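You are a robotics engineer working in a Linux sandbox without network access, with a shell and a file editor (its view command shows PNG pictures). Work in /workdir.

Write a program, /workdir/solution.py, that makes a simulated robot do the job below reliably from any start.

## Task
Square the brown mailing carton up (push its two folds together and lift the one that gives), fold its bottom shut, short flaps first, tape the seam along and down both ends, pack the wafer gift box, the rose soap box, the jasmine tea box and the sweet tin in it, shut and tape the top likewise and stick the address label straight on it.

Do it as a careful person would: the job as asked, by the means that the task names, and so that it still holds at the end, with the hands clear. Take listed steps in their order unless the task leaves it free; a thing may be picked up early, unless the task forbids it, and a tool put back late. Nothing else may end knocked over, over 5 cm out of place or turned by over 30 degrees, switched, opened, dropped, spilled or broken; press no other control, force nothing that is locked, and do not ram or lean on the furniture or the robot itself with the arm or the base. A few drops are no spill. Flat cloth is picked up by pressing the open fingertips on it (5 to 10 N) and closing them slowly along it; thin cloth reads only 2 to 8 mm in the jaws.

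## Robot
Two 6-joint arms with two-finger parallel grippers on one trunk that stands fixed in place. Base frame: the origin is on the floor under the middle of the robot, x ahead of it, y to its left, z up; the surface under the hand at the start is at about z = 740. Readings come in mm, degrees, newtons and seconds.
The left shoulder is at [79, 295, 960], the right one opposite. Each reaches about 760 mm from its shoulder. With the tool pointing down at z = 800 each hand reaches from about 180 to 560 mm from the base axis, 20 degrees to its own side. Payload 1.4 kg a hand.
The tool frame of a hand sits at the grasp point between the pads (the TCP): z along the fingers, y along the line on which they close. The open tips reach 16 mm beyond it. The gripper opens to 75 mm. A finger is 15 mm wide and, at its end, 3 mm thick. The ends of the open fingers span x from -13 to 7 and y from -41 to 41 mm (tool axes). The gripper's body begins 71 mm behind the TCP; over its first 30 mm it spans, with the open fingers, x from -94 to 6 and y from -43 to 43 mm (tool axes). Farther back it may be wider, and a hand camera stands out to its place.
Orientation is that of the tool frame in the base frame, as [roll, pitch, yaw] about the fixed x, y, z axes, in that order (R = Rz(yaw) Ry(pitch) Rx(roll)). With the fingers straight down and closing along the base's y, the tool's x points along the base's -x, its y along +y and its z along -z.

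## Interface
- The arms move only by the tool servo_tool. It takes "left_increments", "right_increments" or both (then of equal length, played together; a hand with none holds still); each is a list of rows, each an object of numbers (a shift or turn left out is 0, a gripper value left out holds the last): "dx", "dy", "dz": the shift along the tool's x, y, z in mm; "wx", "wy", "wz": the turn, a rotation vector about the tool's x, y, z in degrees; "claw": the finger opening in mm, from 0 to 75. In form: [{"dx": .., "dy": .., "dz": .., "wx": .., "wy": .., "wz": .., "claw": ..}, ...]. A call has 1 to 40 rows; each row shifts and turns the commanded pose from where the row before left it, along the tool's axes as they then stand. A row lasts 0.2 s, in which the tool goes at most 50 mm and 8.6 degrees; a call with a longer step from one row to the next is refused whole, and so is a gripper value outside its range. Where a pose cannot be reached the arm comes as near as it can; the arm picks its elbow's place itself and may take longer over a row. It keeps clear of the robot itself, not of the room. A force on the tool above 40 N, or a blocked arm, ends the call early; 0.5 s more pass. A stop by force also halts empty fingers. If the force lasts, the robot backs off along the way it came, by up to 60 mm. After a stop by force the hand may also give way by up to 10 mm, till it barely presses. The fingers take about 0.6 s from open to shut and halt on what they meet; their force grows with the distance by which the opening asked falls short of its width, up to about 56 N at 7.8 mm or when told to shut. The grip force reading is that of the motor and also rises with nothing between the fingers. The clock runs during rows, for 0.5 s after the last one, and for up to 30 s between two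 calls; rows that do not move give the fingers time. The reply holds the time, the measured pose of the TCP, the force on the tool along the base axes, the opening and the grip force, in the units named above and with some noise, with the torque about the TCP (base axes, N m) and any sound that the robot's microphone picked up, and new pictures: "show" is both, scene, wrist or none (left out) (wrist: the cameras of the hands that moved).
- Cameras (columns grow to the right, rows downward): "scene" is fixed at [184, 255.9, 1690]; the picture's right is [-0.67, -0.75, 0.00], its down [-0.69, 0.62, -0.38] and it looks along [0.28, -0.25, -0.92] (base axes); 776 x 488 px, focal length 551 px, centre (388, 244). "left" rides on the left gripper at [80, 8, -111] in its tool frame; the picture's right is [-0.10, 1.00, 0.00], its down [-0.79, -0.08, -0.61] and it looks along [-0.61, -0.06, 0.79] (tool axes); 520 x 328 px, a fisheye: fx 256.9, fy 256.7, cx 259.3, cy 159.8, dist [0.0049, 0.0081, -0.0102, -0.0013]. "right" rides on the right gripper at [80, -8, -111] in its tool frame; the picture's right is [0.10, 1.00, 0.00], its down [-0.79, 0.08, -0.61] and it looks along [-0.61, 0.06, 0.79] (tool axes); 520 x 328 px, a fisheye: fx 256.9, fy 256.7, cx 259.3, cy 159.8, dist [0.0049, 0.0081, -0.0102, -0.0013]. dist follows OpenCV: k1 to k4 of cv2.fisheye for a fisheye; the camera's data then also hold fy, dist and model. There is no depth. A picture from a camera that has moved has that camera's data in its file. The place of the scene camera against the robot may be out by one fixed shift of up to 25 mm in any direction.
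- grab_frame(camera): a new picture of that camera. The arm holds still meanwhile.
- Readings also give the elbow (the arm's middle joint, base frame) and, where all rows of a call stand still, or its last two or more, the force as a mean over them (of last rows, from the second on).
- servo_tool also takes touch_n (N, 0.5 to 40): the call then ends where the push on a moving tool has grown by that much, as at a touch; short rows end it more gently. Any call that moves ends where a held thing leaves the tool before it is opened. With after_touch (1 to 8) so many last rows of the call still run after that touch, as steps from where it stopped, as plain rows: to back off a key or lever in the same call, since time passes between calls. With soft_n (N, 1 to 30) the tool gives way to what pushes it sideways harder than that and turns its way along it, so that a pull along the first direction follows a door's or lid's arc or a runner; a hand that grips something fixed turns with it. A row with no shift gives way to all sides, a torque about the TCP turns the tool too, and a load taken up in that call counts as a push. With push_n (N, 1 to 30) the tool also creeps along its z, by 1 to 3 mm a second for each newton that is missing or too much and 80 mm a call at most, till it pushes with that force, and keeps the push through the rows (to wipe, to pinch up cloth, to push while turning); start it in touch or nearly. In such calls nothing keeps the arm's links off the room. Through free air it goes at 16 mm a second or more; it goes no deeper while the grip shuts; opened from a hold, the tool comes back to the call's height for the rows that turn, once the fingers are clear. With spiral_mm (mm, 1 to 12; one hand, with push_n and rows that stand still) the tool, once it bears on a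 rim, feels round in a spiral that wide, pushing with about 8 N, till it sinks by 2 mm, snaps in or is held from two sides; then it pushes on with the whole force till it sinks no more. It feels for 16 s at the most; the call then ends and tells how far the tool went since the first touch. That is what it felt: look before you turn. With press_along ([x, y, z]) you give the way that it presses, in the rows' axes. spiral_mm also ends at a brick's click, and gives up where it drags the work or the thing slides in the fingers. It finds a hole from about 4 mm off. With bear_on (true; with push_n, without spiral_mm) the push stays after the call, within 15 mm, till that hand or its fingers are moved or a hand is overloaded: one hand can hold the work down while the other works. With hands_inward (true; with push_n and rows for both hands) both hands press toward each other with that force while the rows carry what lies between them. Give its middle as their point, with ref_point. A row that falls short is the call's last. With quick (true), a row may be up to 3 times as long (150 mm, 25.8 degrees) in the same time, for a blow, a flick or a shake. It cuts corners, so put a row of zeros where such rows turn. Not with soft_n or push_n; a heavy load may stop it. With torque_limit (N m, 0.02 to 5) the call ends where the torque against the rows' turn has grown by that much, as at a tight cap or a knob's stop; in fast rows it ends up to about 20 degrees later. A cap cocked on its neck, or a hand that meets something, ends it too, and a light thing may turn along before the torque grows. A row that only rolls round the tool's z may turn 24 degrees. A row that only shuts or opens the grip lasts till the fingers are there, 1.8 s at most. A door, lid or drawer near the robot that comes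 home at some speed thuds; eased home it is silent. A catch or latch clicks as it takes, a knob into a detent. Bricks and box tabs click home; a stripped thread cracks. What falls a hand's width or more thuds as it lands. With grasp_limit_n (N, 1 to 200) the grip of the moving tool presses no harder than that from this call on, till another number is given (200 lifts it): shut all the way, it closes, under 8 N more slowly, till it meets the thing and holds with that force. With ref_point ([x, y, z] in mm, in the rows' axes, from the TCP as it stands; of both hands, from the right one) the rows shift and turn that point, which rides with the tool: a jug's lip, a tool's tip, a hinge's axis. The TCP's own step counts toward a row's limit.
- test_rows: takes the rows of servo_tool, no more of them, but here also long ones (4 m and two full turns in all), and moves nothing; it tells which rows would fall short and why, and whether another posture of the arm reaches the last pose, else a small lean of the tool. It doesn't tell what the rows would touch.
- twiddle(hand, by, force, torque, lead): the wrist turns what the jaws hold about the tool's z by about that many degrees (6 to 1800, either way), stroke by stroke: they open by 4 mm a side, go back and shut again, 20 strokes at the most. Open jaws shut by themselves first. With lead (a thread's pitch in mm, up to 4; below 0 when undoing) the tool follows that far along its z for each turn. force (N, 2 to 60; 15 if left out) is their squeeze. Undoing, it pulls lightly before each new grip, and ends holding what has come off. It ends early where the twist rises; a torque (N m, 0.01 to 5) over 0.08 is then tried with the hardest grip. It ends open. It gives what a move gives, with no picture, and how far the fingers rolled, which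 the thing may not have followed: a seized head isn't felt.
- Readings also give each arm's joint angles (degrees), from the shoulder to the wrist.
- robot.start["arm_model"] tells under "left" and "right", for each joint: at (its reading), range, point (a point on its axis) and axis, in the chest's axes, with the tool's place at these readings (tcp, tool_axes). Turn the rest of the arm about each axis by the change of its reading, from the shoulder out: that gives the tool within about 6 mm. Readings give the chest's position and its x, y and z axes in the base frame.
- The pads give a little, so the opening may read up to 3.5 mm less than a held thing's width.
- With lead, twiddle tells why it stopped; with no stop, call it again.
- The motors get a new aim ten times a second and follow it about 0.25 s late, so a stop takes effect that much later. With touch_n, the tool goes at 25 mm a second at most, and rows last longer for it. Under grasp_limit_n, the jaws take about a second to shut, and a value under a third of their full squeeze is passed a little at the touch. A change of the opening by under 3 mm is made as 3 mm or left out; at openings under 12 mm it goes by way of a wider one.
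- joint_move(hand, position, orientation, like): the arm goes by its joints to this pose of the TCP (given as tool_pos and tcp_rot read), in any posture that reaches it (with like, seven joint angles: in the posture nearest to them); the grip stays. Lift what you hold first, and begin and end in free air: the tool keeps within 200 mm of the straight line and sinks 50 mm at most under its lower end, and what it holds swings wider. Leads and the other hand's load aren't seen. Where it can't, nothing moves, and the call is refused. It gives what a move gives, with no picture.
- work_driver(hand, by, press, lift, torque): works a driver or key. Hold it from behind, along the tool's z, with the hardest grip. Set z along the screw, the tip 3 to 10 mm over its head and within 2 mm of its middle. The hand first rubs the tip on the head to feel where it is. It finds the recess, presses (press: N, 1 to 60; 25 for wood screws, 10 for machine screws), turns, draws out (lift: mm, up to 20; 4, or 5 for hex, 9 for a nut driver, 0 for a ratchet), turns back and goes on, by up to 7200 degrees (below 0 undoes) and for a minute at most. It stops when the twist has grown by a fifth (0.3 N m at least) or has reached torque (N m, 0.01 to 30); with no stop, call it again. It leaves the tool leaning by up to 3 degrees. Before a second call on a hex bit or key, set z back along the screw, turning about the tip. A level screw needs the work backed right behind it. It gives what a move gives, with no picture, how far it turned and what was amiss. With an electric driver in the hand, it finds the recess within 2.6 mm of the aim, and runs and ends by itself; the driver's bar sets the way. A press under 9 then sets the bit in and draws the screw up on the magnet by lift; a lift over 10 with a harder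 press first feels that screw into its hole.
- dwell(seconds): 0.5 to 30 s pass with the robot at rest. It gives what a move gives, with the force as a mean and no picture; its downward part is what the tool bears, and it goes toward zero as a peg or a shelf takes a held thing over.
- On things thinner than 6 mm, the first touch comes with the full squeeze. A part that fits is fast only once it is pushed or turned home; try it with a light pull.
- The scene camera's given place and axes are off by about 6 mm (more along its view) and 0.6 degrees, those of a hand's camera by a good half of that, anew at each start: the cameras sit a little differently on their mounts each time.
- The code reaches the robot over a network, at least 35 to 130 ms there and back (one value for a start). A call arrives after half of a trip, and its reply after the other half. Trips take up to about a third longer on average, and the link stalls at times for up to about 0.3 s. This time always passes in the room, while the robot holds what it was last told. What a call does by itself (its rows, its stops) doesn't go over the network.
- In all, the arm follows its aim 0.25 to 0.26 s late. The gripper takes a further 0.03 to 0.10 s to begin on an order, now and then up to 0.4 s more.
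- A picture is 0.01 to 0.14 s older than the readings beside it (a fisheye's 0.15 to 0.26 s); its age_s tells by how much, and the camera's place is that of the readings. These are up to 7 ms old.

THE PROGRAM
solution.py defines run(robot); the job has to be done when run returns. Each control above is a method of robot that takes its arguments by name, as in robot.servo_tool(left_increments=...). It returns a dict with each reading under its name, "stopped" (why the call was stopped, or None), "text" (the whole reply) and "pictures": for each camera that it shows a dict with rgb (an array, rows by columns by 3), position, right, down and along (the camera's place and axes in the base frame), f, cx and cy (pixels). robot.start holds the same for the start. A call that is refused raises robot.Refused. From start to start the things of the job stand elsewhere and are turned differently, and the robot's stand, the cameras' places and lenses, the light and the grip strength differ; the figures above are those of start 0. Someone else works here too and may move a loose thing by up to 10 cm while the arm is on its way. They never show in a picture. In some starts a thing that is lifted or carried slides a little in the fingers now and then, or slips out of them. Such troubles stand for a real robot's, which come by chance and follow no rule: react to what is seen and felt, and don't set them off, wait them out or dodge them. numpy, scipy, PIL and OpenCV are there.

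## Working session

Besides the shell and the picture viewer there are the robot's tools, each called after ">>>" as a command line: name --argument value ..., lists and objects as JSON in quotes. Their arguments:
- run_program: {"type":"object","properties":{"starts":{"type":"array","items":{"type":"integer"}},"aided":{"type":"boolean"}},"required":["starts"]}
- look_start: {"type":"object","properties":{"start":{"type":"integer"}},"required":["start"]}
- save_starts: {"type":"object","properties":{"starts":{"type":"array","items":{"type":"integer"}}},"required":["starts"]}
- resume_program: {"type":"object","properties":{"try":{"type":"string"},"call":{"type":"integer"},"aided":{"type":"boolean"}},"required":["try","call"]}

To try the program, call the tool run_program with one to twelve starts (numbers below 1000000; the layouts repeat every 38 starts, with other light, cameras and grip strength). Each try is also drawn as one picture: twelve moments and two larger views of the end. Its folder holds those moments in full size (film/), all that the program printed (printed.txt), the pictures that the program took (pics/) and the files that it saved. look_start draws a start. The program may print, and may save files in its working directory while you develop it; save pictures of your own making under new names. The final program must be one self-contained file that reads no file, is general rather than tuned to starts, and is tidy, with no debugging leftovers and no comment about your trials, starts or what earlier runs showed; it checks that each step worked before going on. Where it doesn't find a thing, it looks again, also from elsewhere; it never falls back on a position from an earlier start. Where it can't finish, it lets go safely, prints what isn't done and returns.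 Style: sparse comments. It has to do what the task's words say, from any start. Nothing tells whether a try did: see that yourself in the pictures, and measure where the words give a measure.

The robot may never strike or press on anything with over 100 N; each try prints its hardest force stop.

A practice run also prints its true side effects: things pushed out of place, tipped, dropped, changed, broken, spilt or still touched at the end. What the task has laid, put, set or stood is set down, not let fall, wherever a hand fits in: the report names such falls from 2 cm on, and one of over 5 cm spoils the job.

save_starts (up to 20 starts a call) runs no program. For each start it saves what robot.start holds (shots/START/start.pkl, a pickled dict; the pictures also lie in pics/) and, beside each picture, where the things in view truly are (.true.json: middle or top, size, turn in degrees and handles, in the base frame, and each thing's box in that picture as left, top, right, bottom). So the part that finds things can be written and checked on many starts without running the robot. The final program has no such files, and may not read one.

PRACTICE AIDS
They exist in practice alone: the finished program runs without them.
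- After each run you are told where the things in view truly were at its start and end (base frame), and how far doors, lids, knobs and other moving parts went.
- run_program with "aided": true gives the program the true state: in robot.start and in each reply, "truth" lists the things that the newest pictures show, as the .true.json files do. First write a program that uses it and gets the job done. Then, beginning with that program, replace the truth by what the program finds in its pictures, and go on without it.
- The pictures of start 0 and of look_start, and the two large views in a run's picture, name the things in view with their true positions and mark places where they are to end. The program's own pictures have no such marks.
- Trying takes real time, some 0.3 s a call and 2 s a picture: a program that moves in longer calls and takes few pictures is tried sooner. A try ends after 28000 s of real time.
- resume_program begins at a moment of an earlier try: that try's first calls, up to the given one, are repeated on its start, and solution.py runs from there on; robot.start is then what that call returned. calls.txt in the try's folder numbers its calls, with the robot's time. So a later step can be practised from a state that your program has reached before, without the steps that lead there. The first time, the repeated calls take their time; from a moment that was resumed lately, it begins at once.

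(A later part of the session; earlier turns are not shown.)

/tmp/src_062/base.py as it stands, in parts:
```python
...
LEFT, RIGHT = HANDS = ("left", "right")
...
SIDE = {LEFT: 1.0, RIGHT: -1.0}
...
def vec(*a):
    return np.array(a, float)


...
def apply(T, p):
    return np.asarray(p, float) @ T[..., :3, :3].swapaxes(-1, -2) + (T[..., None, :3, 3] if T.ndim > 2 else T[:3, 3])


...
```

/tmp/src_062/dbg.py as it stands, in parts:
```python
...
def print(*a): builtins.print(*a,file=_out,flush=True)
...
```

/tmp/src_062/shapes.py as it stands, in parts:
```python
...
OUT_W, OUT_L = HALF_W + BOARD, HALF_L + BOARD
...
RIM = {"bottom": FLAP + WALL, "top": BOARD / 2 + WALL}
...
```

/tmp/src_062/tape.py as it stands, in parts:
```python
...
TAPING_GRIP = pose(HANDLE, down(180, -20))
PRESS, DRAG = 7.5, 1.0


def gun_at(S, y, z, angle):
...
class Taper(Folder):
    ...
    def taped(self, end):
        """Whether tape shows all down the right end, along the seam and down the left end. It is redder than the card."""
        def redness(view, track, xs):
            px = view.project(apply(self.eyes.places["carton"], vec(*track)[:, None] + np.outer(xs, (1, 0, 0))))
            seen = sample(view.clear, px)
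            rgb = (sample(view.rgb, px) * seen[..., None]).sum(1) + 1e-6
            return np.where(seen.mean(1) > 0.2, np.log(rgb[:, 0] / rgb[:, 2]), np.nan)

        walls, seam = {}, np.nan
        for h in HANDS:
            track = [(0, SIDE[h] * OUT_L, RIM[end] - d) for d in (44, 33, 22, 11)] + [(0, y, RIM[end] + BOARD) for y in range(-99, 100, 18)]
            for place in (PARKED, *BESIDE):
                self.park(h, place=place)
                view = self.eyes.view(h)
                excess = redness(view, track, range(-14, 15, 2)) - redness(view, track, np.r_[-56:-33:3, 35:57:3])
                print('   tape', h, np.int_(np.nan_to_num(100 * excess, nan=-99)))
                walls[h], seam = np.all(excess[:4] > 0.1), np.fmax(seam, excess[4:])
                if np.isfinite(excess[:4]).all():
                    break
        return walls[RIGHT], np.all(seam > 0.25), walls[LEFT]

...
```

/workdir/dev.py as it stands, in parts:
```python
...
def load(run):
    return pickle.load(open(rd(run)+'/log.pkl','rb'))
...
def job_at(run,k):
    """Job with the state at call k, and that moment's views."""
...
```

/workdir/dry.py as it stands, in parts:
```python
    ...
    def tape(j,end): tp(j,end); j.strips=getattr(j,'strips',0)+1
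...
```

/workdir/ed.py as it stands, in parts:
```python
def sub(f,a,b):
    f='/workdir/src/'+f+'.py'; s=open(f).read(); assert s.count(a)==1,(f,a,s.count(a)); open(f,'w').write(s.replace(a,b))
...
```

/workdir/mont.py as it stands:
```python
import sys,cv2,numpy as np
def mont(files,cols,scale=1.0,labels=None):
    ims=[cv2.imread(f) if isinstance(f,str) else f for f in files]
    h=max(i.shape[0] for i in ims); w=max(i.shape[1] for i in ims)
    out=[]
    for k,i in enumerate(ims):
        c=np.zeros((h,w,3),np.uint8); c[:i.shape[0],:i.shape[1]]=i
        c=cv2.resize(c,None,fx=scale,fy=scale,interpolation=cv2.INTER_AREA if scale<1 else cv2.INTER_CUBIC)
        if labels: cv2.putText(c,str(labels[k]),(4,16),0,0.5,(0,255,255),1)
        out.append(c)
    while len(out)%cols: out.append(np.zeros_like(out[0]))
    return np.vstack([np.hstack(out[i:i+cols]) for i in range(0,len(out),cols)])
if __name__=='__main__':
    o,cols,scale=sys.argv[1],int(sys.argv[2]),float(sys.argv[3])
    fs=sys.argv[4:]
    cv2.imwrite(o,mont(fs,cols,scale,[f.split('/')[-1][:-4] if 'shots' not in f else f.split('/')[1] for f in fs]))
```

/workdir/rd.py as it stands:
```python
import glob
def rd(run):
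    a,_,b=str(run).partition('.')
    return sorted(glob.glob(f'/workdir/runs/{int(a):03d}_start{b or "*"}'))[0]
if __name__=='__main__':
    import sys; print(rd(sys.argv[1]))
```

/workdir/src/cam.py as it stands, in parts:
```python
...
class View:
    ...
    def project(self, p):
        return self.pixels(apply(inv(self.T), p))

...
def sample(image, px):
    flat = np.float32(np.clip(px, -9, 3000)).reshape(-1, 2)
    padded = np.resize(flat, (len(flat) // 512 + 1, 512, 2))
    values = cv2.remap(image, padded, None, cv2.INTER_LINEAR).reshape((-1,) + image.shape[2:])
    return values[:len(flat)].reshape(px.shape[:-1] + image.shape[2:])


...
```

```bash
cd /workdir && cat src/bench.py && cat /tmp/tp.py && cat dev.py
```

```text
# ---------------------------------------------------------------- finding, picking and placing

def stance(hand, x, y, z, yaw, lean, roll):
    return pose((x, y * SIDE[hand], z), down(yaw * SIDE[hand], lean, roll * SIDE[hand]))


AHEAD, INWARD, OUTWARD = (270, 150, 950, -10, 0, 0), (400, 310, 985, -75, 12, 15), (350, 130, 965, 35, 0, -25)
PARKED = (290, 420, 985, 0, 0, -20)
BESIDE = ((380, 420, 985, 5, 5, -22), (400, 470, 985, 20, 10, -25))
ELSEWHERE = (PARKED, (480, 420, 985, -30, 20, -15), (220, 520, 985, -20, 10, 10), (260, 380, 985, -60, 30, 0))


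def near(A, B, distance, angle):
    return np.all(np.less(apart(A, B), (distance, angle)))


class Bench:
    """Knows where the things on the table are, and moves them about."""

    def __init__(self, robot):
        self.robot, self.room = robot, Room()
        self.arms = Arms(robot, self.room)
        self.eyes = Eyes(robot, self.arms)
        self.spot = None
        self.reserved, self.homes = [], {}

    def note(self, name, T, *shapes):
        """Remembers a thing's place, with its likeliest shape first."""
        if shapes:
            self.eyes.shapes[name], self.eyes.doubts[name] = shapes[0], shapes
        self.eyes.places[name], self.room.solids[name] = T, self.eyes.shapes[name].blocks(T)

    def forget(self, name):
        del self.eyes.places[name], self.room.solids[name]
        self.eyes.doubts[name] = LIES.get(name)

    def park(self, *hands, place=PARKED):
        for h in hands:
            if not near(self.arms.aim[h], stance(h, *place), 5, 5):
                self.arms.travel(h, stance(h, *place), claw=None if self.arms.load[h] else 75, rest=1)

    def survey(self):
        """Looks over the table from several postures, and learns from that where everything is."""
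        readings = []
        for left, right in ((AHEAD, AHEAD), (INWARD, OUTWARD), (OUTWARD, INWARD), (PARKED, PARKED)):
            self.arms.move({LEFT: stance(LEFT, *left), RIGHT: stance(RIGHT, *right)}, claw=75, rest=2, show="wrist")
            readings.append(self.arms.reading)
        self.take_stock(readings)
        for name, T in list(self.eyes.places.items()):
            self.note(name, T)
        for name in SHAPES.keys() - self.eyes.places.keys() - {"leaflet"}:
            self.look(name)
        return True

    def take_stock(self, readings):
        arms, eyes = self.arms, self.eyes
        eyes.learn_mounts(readings)

        def views():
            return [eyes.view("scene", readings[-1])] + [eyes.view(h, r) for r in readings for h in HANDS]

        if not any(eyes.locate("flat carton", [view]) for view in views()):
            raise Trouble("the carton is not to be seen")
        eyes.learn_colours(views())
        eyes.learn_flaws(views(), (32, 24, 16, 10, 6))
        for name in SHAPES:
            eyes.locate(name, views(), eyes.places.get(name))
        eyes.learn_flaws(views(), (8, 5, 3, 2, 2))
        arms.aim = {h: arms.at(h) for h in HANDS}
        eyes.learn_table(views())

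    def glance(self, name, cameras=("scene", *HANDS), guess=None):
        views = [self.eyes.view(camera) for camera in cameras]
        found = self.eyes.locate(name, views, self.eyes.places.get(name) if guess is None else guess)
        if found:
            self.note(name, found["T"])
        return found

    def look(self, name, cameras=("scene", *HANDS), guess=None):
        """Where a thing is now. If it does not show from here, the free hands look from elsewhere."""
        found = self.glance(name, cameras, guess)
        for place in ELSEWHERE:
            if found:
                break
            for h in HANDS:
                if not self.arms.load[h] and (place is PARKED or self.arms.ease(h, stance(h, *place)) > 3):
                    self.park(h, place=place)
            found = self.glance(name, guess=guess) or self.eyes.locate(name, [self.eyes.view(c) for c in ("scene", *HANDS)])
        if not found:
            raise Trouble("the %s is not to be seen" % name)
        self.note(name, found["T"])
        return found["T"]

    def look_round(self):
        self.park(*HANDS)
        for name in (*LIES, "feeder"):
            if name in self.eyes.places or name == "gun":
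                self.glance(name)

    def elbow_room(self, points, *skip):
        return self.room.gap(points + 30 * UP, 0, ("table", "robot", *skip))

    def footprint(self, name, T):
        corners = self.eyes.shapes[name].outline
        outline = np.vstack([np.linspace(a, b, int(norm(b - a) / 30) + 1, endpoint=False)
                             for a, b in zip(corners, np.roll(corners, 1, 0))] + [corners.mean(0)])
        return apply(T, np.c_[outline, np.zeros(len(outline))])

    def out_of_way(self, name, T):
        """How far a thing here is from the space that the carton needs."""
        points = self.footprint(name, T)
        return np.min([norm(points - self.spot[:3, 3]) - 135] + [block_gap(b, points) for b in self.reserved], (0, -1))

    def room_for(self, name, T):
        points = self.footprint(name, T)
        return np.min([self.eyes.on_table(points), self.elbow_room(points, name), self.out_of_way(name, T)], 0)

    def gape(self, name):
        return min(self.eyes.shapes[name].width + 34, 75)

    def grip_ease(self, name, hand, tools):
        return self.arms.ease(hand, np.stack([tools, raised(tools, 70)], -3), (name,), self.gape(name), other=False)

    def pick(self, name, plan, alone=True):
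        """For the thing's place, plan gives the hand, its grip in the thing's frame, and how far to lift."""
        arms = self.arms
        for _ in range(5):
            planned, shape = self.eyes.places[name], self.eyes.shapes[name]
            hand, grip, lift = plan(planned)
            if alone:
                self.park(OTHER[hand])
            arms.travel(hand, raised(planned @ grip, 70), claw=75, rest=1)
            seen = self.look(name, ("scene", hand))
            if not near(seen, planned, 20, 10) or self.eyes.shapes[name] is not shape:
                continue
            if not near(arms.aim[hand], planned @ grip, 75, 5):
                arms.travel(hand, raised(seen @ grip, 70))
            arms.go(hand, raised(seen @ grip, 42), claw=self.gape(name), speed=100)
            arms.settle(hand, seen @ grip, 2.5)
            if near(arms.at(hand), seen @ grip, 7, 6) and -5 < arms.grip(hand, 0, grasp_limit_n=shape.squeeze) - shape.width < 12:
                arms.load[hand] = dict(shape.load(grip), name=name, taken=seen)
                self.homes.setdefault(name, seen)
                self.forget(name)
                arms.go(hand, raised(seen @ grip, lift), speed=100)
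                return hand
            arms.grip(hand, 75)
            arms.go(hand, raised(seen @ grip, 70), speed=100)
            self.look(name, ("scene", hand))
        raise Trouble("the %s cannot be gripped" % name)

    def put(self, hand, T, drag=False):
        arms, load = self.arms, self.arms.load[hand]
        name, goal = load["name"], T @ load["grip"]
        if drag:
            arms.go(hand, raised(goal, 6), speed=60, turn=25)
        else:
            arms.travel(hand, raised(goal, 60))
            arms.settle(hand, raised(goal, 14), 4)
        arms.load[hand] = None
        arms.go(hand, raised(arms.aim[hand], -7 if drag else -15), speed=50, rest=1)
        arms.grip(hand, self.gape(name))
        if T[2, 2] > 0.99:
            self.note(name, T, self.eyes.shapes[name])
            return arms.go(hand, raised(goal, 70), speed=150)
        clear = goal @ pose(-45 * UP)
        arms.go(hand, [clear, raised(clear, 110)], speed=80)
        self.park(hand)

    def grips(self, name, askew=False):
        """Grips in the thing's frame that keep clear of it, with what speaks against each."""
        shape = self.eyes.shapes[name]
        slants = [(-30, -20, -10, 0, 10, 20, 30), (-24, -12, 0, 12, 24)] if askew else [[0], [0]]
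        hold, turn, lean, roll, skew = np.array(list(product(range(len(shape.holds)), shape.turns, (-15, 0, 12, 25, 38, 50), *slants))).T
        grips = tips(np.array(shape.holds)[hold], down(skew + turn * (hold == 0), lean, roll))
        grips = pose(R=rz(turn * (hold > 0))) @ grips
        balls = hand_balls(RIGHT, self.gape(name))
        clear = np.min([block_gap(b, apply(grips, balls[:, :3])) - balls[:, 3] for b in shape.blocks(pose())], (0, -1)) > -3
        return grips[clear], (0.3 * hold + np.abs(lean - 12) / 200 + 1.5 * askew + (roll ** 2 + skew ** 2) / 900)[clear]

    def plan_shift(self, name, T, wanted):
        """The first of the cheapest series of regrips that ends at a wanted place, or that tips a fallen thing over."""
        tipped = self.eyes.shapes[name].tipped
        places = placed(*np.mgrid[100:700:35, -700:560:35, 0:360:15].reshape(3, -1))
        crowded = worry(self.room_for(name, places) / 3 - (4 if tipped is None else 10), 5)
        places, crowded = places[crowded < np.inf], crowded[crowded < np.inf]
        if tipped is None:
            places, crowded = np.vstack([places, [self.homes.get(name, T)]]), np.r_[crowded, 3]
            to_go = crowded + wanted(places)
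        else:
            places, crowded, to_go = np.vstack([places, places @ tipped]), np.r_[crowded, crowded], np.r_[crowded + np.inf, crowded]
        ways = [(h, grip, cost, worry(self.grip_ease(name, h, places @ grip))) for h in HANDS for grip, cost in zip(*self.grips(name))]
        for _, _, cost, strain in ways * 3:
            to_go = np.minimum(to_go, crowded + strain + 1 + cost + (strain + to_go).min())
        far = norm(places[:, :2, 3] - T[:2, 3]) + 1.5 * norm(rotvec(T[:3, :3].T @ places[:, :3, :3]))
        to_go += far / 1500
        moves = [(cost + worry(self.grip_ease(name, h, T @ grip)) + strain + to_go, places, h, grip, False) for h, grip, cost, strain in ways]
        close = (far < 130) & (places[:, 2, 2] > 0.99)
        grips, costs = self.grips(name, askew=True)
        for h in HANDS if close.any() else ():
            first = costs + worry(self.grip_ease(name, h, T @ grips))
            moves += [(first[k] + worry(self.grip_ease(name, h, places[close] @ grips[k])) + to_go[close], places[close], h, grips[k], True)
                      for k in np.argsort(first)[:25]]
        totals, places, hand, grip, drag = min(moves, key=lambda move: move[0].min())
        print('   shift', name, hand, 'drag' * drag, 'cost %.1f' % totals.min(), np.int_(T[:2, 3]), int(heading(T)), '->', np.int_(places[totals.argmin()][:2, 3]), int(heading(places[totals.argmin()])), 'z', grip[:3, 2])
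        if totals.min() == np.inf:
            raise Trouble("no room or reach to move the " + name)
        return hand, grip, places[totals.argmin()], drag

    def bring(self, name, wanted):
        """Moves a thing till it lies on its proper face at a place that costs little. Grips that are askew only drag it."""
        def plan(T):
            hand, grip, *move[:] = self.plan_shift(name, T, wanted)
            return hand, grip, 6 if move[1] else 60

        move = []
        for moves in range(7):
            T = self.look(name)
            if self.eyes.shapes[name].tipped is None and wanted(T[None])[0] < 0.7 + 0.6 * moves:
                return moves
            self.put(self.pick(name, plan), *move)
        raise Trouble("the %s cannot be brought to its place" % name)

    def let_go(self):
        """Backs off, puts down what is held, and parks the hands."""
        arms = self.arms
        for h in (RIGHT, LEFT):
            with suppress(Trouble):
                opening = min(arms.opening(h) + 16, 75) if arms.shut[h] and not arms.load[h] else None
                arms.go(h, arms.at(h), claw=opening)
                if self.room.gap(*arms.balls(h), ("robot",)) < 60:
                    ways = [raised(arms.at(h) @ pose(-back * UP), up) for back, up in ((25, 40), (45, 10), (0, 45), (20, 0))]
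                    arms.go(h, choose(ways, lambda T: arms.motors(h, T)[1], "back off", 1), speed=80)
        for h in (LEFT, RIGHT):
            with suppress(Trouble):
                if arms.load[h] and "taken" in arms.load[h]:
                    self.put(h, arms.load[h]["taken"])
                self.park(h)
        for h in HANDS:
            with suppress(Trouble):
                self.park(h)
            arms.jump(h, stance(h, *PARKED))
from dev import *
import re
ims=[]
for run,m in (('63.2',0),('63.2',3),('63.9',0),('63.10',2),('63.13',0),('63.11',2)):
    L=load(run); txt=open(rd(run)+'/out.txt').read()
    ks=[int(re.findall(r'\n#(\d+)',txt[:x.start()])[-1]) for x in re.finditer('   tape left',txt)]
    k=ks[m]; j,V=job_at(run,k+3); S=j.eyes.places['carton']; end=j.eyes.shapes['carton'].end
    col=[]
    for h in (RIGHT,LEFT):
        F=S@pose((0,SIDE[h]*OUT_L,RIM[end]),rx(90))
        im=rectify(V[h],F,-90,90,-75,15,1,0); col.append(im)
        def c(xs): return sample(V[h].rgb,V[h].project(apply(F,list(product(xs,range(-44,-10,3),[0]))))).mean(0)*255
        print(run,h[0],c(range(-56,-33,3)),c(range(-14,15,2)),c(range(35,57,3)))
    ims.append(np.vstack(col))
cv2.imwrite('v/a.png',np.uint8(np.clip(np.hstack(ims)*1.5,0,255)))
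import pickle,json,glob,os,sys
from mont import mont
from rd import rd
for _f in open('/workdir/order.txt').read().split():
    exec(compile(open(f'/workdir/src/{_f}.py').read(),f'src/{_f}.py','exec'))
np.set_printoptions(precision=1,suppress=True,linewidth=170)
def box_edges(c,size,yaw):
    P=np.array([[x,y,z] for x in(-1,1) for y in(-1,1) for z in(-1,1)])*np.array(size)/2
    P=P@rz(yaw).T+c
    return [(P[i],P[j]) for i in range(8) for j in range(i) if bin(i^j).count('1')==1]
def draw(v,edges,scale=2,img=None,col=(255,0,255),T=None):
    if img is None: img=cv2.resize(v.rgb[...,::-1],None,fx=scale,fy=scale,interpolation=cv2.INTER_CUBIC)
    for a,b in edges:
        p=(v.project(np.linspace(a,b,12),T)+0.5)*scale-0.5
        cv2.polylines(img,[np.round(np.clip(p,-1e4,1e4)*16).astype(np.int32)],False,col,1,cv2.LINE_AA,4)
    return img
def truth0(s):
    T={}
    for c in ['scene','left','right']:
        for t in json.load(open(f'/workdir/shots/{s%38}/pics/000_{c}.true.json'))['things']: T[t['name']]=t
    return T
def load(run):
    return pickle.load(open(rd(run)+'/log.pkl','rb'))
def rectify(v,F,x0,x1,y0,y1,k=3,grid=20):
    xs=np.arange(x0,x1,1/k); ys=np.arange(y1,y0,-1/k)
    X,Y=np.meshgrid(xs,ys); p=v.project(apply(F,np.stack([X,Y,0*X],-1))).astype(np.float32)
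    im=cv2.remap(np.uint8(np.clip(v.rgb[...,::-1]*255,0,255)),p[...,0],p[...,1],cv2.INTER_CUBIC)
    if grid:
        for x in range(int(np.ceil(x0/grid))*grid,x1,grid):
            for y in range(int(np.ceil(y0/grid))*grid,y1,grid): cv2.circle(im,(int((x-x0)*k),int((y1-y)*k)),1,(255,255,0),-1)
            cv2.putText(im,str(x),(int((x-x0)*k)-8,10),0,.35,(255,255,0))
        for y in range(int(np.ceil(y0/grid))*grid,y1,grid): cv2.putText(im,str(y),(0,int((y1-y)*k)+4),0,.35,(255,255,0))
    return im
def overlay(v,parts,poses,edges=None,scale=2,others=()):
    im=np.uint8(np.clip(v.rgb[...,::-1]*255*(0.75+0.25*v.clear[...,None])+(1-v.clear[...,None])*vec(40,0,0),0,255))
    im=cv2.resize(im,None,fx=scale,fy=scale,interpolation=cv2.INTER_CUBIC)
    E=visible_edges(v,parts,poses,others)
    for p,o in zip(v.pixels(E[3]),E[5]): cv2.circle(im,tuple(np.int32(((p+.5)*scale-.5)*16)),20,(255,0,255) if o else (255,255,0),-1,cv2.LINE_AA,4)
    if edges is not None:
        for p in v.pixels(edges[3]): cv2.circle(im,tuple(np.int32(((p+.5)*scale-.5)*16)),14,(0,255,0),-1,cv2.LINE_AA,4)
    return im
LAY=pickle.load(open('/workdir/layouts.pkl','rb'))
def bare(s=None):
    class F: start=pickle.load(open('/workdir/shots/0/start.pkl','rb'))
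    a=Arms(F,Room())
    if s is not None: a.room.solids.update({n:SHAPES[n].blocks(T) for n,T in LAY[s].items() if n not in('table','flat carton')})
    return a
def job_at(run,k):
    """Job with the state at call k, and that moment's views."""
    L=load(run); n=max(i for i in range(k+1) if L[i] and 'left_tool_pos' in L[i]); r=dict(L[n]); r['pictures']=dict(r.get('pictures') or {})
    for x in L[n+1:]:
        if 'left_tool_pos' in x: break
        r['pictures'].update(x['pictures'])
    class R: start=r
    j=Job(R); st=L[k]['state']
    for n,o in dict(job=j,arms=j.arms,room=j.room,eyes=j.eyes).items(): o.__dict__.update(st.get(n,{}))
    j.eyes.shapes.update({n:LIES[n][i] for n,i in st.get('lies',{}).items()})
    if st.get('shape'):
        (a,kw),an=st['shape']; j.eyes.shapes['carton']=carton_shape(*a,**kw); j.eyes.shapes['carton'].angles=an
    return j,{c:j.eyes.view(c) for c in r['pictures']}
def gaps(j,h,n=4):
    b=j.arms.balls(h); G=[(float(g.min()),name,int(g.argmin())) for name,S in j.room.solids.items() for g in [np.min([block_gap(x,b[0])-b[1] for x in S],0)]]
    return [(round(g),name,i) for g,name,i in sorted(G)[:n]], np.int_(solve(h,j.arms.at(h))[0])
def true_carton(L,k,S):
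    for i in sorted(range(len(L)),key=lambda i:abs(i-k-.4)):
        for t in (L[i] or {}).get('truth') or []:
            if L[i].get('pictures') and t['name'].endswith('carton inside'):
                return placed(*t['top'][:2],heading(S)+wrap(t['yaw']+90-heading(S),180))
def fingers(run,calls,hands=HANDS,z0=0):
    L=load(run); j=job_at(run,calls[0])[0]
    for k in calls:
        if 'left_tool_pos' not in L[k]: continue
        S=L[k]['state']['eyes']['places']['carton']; C=true_carton(L,k,S)
        for h in hands:
            T=inv(C)@j.arms.at(h,L[k]); o=L[k][h+'_opening']/2+2
            print(k,h[0],'tips',apply(T,(-2,o,16))-UP*z0,apply(T,(-2,-o,16))-UP*z0,'y',np.int_(100*T[:3,1]),'z',np.int_(100*T[:3,2]),'carton off',(inv(S)@C)[:2,3])
def surveyed(run):
    L=load(run); j,V=job_at(run,5); return j,[V['scene']]+[j.eyes.view(h,r) for r in L[1:5] for h in HANDS]
def tipsof(run,ks,end):
    L=load(run); j=job_at(run,ks[0])[0]; S=j.eyes.places['carton']
    for k in ks:
        def tip(h,s): return np.int_(np.round(apply(inv(S)@j.arms.at(h,L[k]),(-2,s*(L[k][h+'_opening']/2+2),16))-UP*RIM[end]))
        if 't' in L[k]: print(k,'L',tip(LEFT,1),tip(LEFT,-1),'R',tip(RIGHT,1),tip(RIGHT,-1),'F',*[np.int_(S[:3,:3].T@L[k][h+'_contact_force']) for h in HANDS])
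        else: print(k,*['%s=%d'%(''.join(w[0] for w in t['name'].split()[3:]),t['now']) for t in L[k]['truth'] if 'now' in t and end in t['name']])
```

```bash
cd /workdir && export OMP_NUM_THREADS=1 && cat > /tmp/e.py <<'E'
from dev import *
import re
np.set_printoptions(linewidth=200)
runs=sorted(glob.glob('runs/06[123]_start*')) or sorted(glob.glob('*/06[123]_start*'))
for d in runs:
    run='%d.%s'%(int(d.split('/')[-1][:3]),d.split('start')[-1])
    try: L=load(run); txt=open(rd(run)+'/out.txt').read()
    except Exception as e: print(run,e); continue
    ks=[int(re.findall(r'\n#(\d+)',txt[:x.start()])[-1]) for x in re.finditer('   tape left',txt)]
    for k in ks[:3]:
        j,V=job_at(run,k+3); S=j.eyes.places['carton']; end=j.eyes.shapes['carton'].end
        out=[]
        for h in HANDS:
            if h not in V: continue
            view=V[h]
            track = [(0, SIDE[h] * OUT_L, RIM[end] - d) for d in (44, 33, 22, 11)]
            def red(xs):
                px = view.project(apply(S, vec(*track)[:, None] + np.outer(xs, (1, 0, 0))))
                seen = sample(view.clear, px)
                rgb = (sample(view.rgb, px) * seen[..., None]).sum(1) + 1e-6
                return np.where(seen.mean(1)[:,None] > 0.2, np.log(rgb[:, :1] / rgb[:, 1:]), np.nan)
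            e=red(range(-14,15,2))-red(np.r_[-56:-33:3,35:57:3])
            out+=[h[0],'RG',np.int_(np.nan_to_num(100*e[:,0],nan=-99)),'RB',np.int_(np.nan_to_num(100*e[:,1],nan=-99))]
        print(run,k,end[0],*out)
E
python3 - < /tmp/e.py
```

```text
61.0 145 b l RG [0 0 0 0] RB [ 0 -1  0  0] r RG [14 13 13 14] RB [28 23 21 22]
61.0 196 b l RG [19 19 18 19] RB [68 65 62 59] r RG [17 16 16 16] RB [58 53 50 51]
61.1 135 b l RG [0 0 0 0] RB [0 0 0 0] r RG [18 18 17 18] RB [37 38 38 43]
61.1 186 b l RG [19 20 20 21] RB [65 65 66 69] r RG [19 17 18 17] RB [50 45 42 39]
61.1 518 t l RG [18  0  0  0] RB [66  0  0  0] r RG [11 11 13 13] RB [31 32 34 35]
61.18 134 b l RG [0 0 0 0] RB [0 0 0 0] r RG [15 15 13 12] RB [23 20 19 19]
61.18 184 b l RG [20 20 19 18] RB [63 58 49 50] r RG [19 20 19 16] RB [63 64 59 54]
61.18 598 t l RG [17  1  0  0] RB [67  1  0  0] r RG [-99 -99 -99 -99] RB [-99 -99 -99 -99]
61.27 133 b l RG [0 0 0 0] RB [1 1 0 0] r RG [19 17 16 17] RB [34 32 31 34]
61.27 184 b l RG [21 21 19 20] RB [77 75 70 67] r RG [20 20 19 19] RB [68 69 64 63]
61.35 123 b l RG [ 0  0 -1  0] RB [0 0 0 0] r RG [15 14 13 14] RB [31 26 23 24]
61.35 173 b l RG [21 21 20 21] RB [74 71 67 67] r RG [16 15 15 15] RB [50 43 40 38]
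61.35 521 t l RG [17  0  0  0] RB [62  0  0  0] r RG [11  8  5  3] RB [30 19 14 10]
61.6 185 b l RG [0 0 0 0] RB [ 0  0 -1  0] r RG [14 14 12 12] RB [35 31 27 25]
61.6 246 b l RG [19 19 19 19] RB [70 68 69 69] r RG [15 13 12 13] RB [39 31 28 26]
62.0 151 b l RG [0 0 0 0] RB [0 0 0 0] r RG [13 13 14 14] RB [27 21 22 24]
62.0 202 b l RG [20 19 19 18] RB [70 68 66 63] r RG [17 16 15 16] RB [55 54 51 51]
62.29 127 b l RG [0 0 0 0] RB [0 0 0 0] r RG [15 14 14 14] RB [37 32 28 29]
62.29 177 b l RG [17 16 16 16] RB [43 42 40 38] r RG [18 18 18 17] RB [61 56 55 53]
62.29 477 t l RG [17  0  0  0] RB [62  0  0  0] r RG [16 15 15 14] RB [45 43 42 40]
62.6 158 b l RG [0 0 0 0] RB [0 0 0 0] r RG [13 11  9 10] RB [24 16 13 12]
62.6 207 b l RG [18 17 16 15] RB [53 47 40 36] r RG [15 14 14 13] RB [50 46 43 42]
63.10 131 b l RG [0 0 0 0] RB [-2 -2  0 -1] r RG [18 15 15 14] RB [44 32 30 27]
63.10 182 b l RG [20 20 18 20] RB [70 68 62 58] r RG [20 20 19 20] RB [70 66 61 63]
63.10 553 t l RG [16  0  0  0] RB [67 -1 -1  1] r RG [16 15 14 11] RB [42 40 38 32]
63.11 150 b l RG [0 0 0 0] RB [ 0  1  0 -1] r RG [20 19 18 18] RB [66 62 61 59]
63.11 201 b l RG [21 21 20 20] RB [81 79 72 70] r RG [25 24 24 23] RB [94 91 84 83]
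63.11 496 t l RG [15  0  0  0] RB [59  0  0 -1] r RG [11 11 12 13] RB [33 32 35 39]
63.13 141 b l RG [0 0 0 0] RB [0 0 0 0] r RG [14 12 13 12] RB [30 21 22 21]
63.13 190 b l RG [22 21 20 21] RB [81 80 73 73] r RG [19 18 17 17] RB [65 55 50 45]
63.13 499 t l RG [16  0  0  0] RB [59  0  0 -1] r RG [15 15 14 16] RB [55 47 50 51]
63.2 264 b l RG [0 0 0 0] RB [0 0 0 0] r RG [7 6 8 9] RB [3 0 5 6]
63.2 294 b l RG [0 0 0 0] RB [0 0 0 0] r RG [ 9  8  8 10] RB [ 6  3  7 12]
63.2 326 b l RG [0 0 0 0] RB [0 0 1 0] r RG [11  9  9 11] RB [13  7 10 12]
63.27 218 b l RG [0 0 0 0] RB [0 1 0 0] r RG [19 17 17 16] RB [44 34 35 33]
63.27 279 b l RG [21 20 20 21] RB [83 77 69 72] r RG [18 17 16 15] RB [39 33 30 30]
63.9 143 b l RG [0 0 0 0] RB [1 0 0 0] r RG [16 13 15 16] RB [36 31 34 36]
63.9 192 b l RG [20 19 20 20] RB [67 66 66 69] r RG [18 18 16 15] RB [38 35 33 33]
63.9 514 t l RG [14  0  0  0] RB [53  0  0  0] r RG [15 15 13 13] RB [45 45 43 41]
```

```bash
cd /workdir && export OMP_NUM_THREADS=1 && cat > /tmp/e.py <<'E'
from ed import *
sub('src/tape.py','np.log(rgb[:, 0] / rgb[:, 2])','np.log(rgb[:, 0] / rgb[:, 1])')
sub('src/tape.py','''        walls, seam = {}, np.nan
''','''        walls, seam = dict.fromkeys(HANDS, np.nan), np.nan
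''')
sub('src/tape.py','''                walls[h], seam = np.all(excess[:4] > 0.1), np.fmax(seam, excess[4:])
                if np.isfinite(excess[:4]).all():
                    break
        return walls[RIGHT], np.all(seam > 0.25), walls[LEFT]''','''                walls[h], seam = np.fmax(walls[h], excess[:4]), np.fmax(seam, excess[4:])
                if np.all(walls[h] > TINT) or np.all(walls[h][1:] < TINT):
                    break
        return np.all(walls[RIGHT] > TINT), np.all(seam > 2 * TINT), np.all(walls[LEFT] > TINT)''')
sub('src/tape.py','PRESS, DRAG = 7.5, 1.0\n','PRESS, DRAG = 7.5, 1.0\nTINT = 0.025\n')
sub('src/bench.py','(480, 420, 985, -30, 20, -15)','(420, 400, 985, 30, 15, -25)')
E
python3 - < /tmp/e.py && python3 xb.py && FAST=1 python3 dry.py s 9 27 2>&1 | tail -8
```

```text
Traceback (most recent call last):
  File "<stdin>", line 2, in <module>
  File "/workdir/ed.py", line 2, in sub
    f='/workdir/src/'+f+'.py'; s=open(f).read(); assert s.count(a)==1,(f,a,s.count(a)); open(f,'w').write(s.replace(a,b))
                                 ~~~~^^^
FileNotFoundError: [Errno 2] No such file or directory: '/workdir/src/src/tape.py.py'
```

```bash
cd /workdir && export OMP_NUM_THREADS=1 && sed -i "s#'src/tape.py'#'tape'#; s#'src/bench.py'#'bench'#" /tmp/e.py && python3 - < /tmp/e.py && python3 xb.py && FAST=1 python3 dry.py s 9 27 2>&1 | tail -8
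```

```text
9 spot [410. -50.] steps 16 |
27 spot [410. -50.] steps 16 |
```

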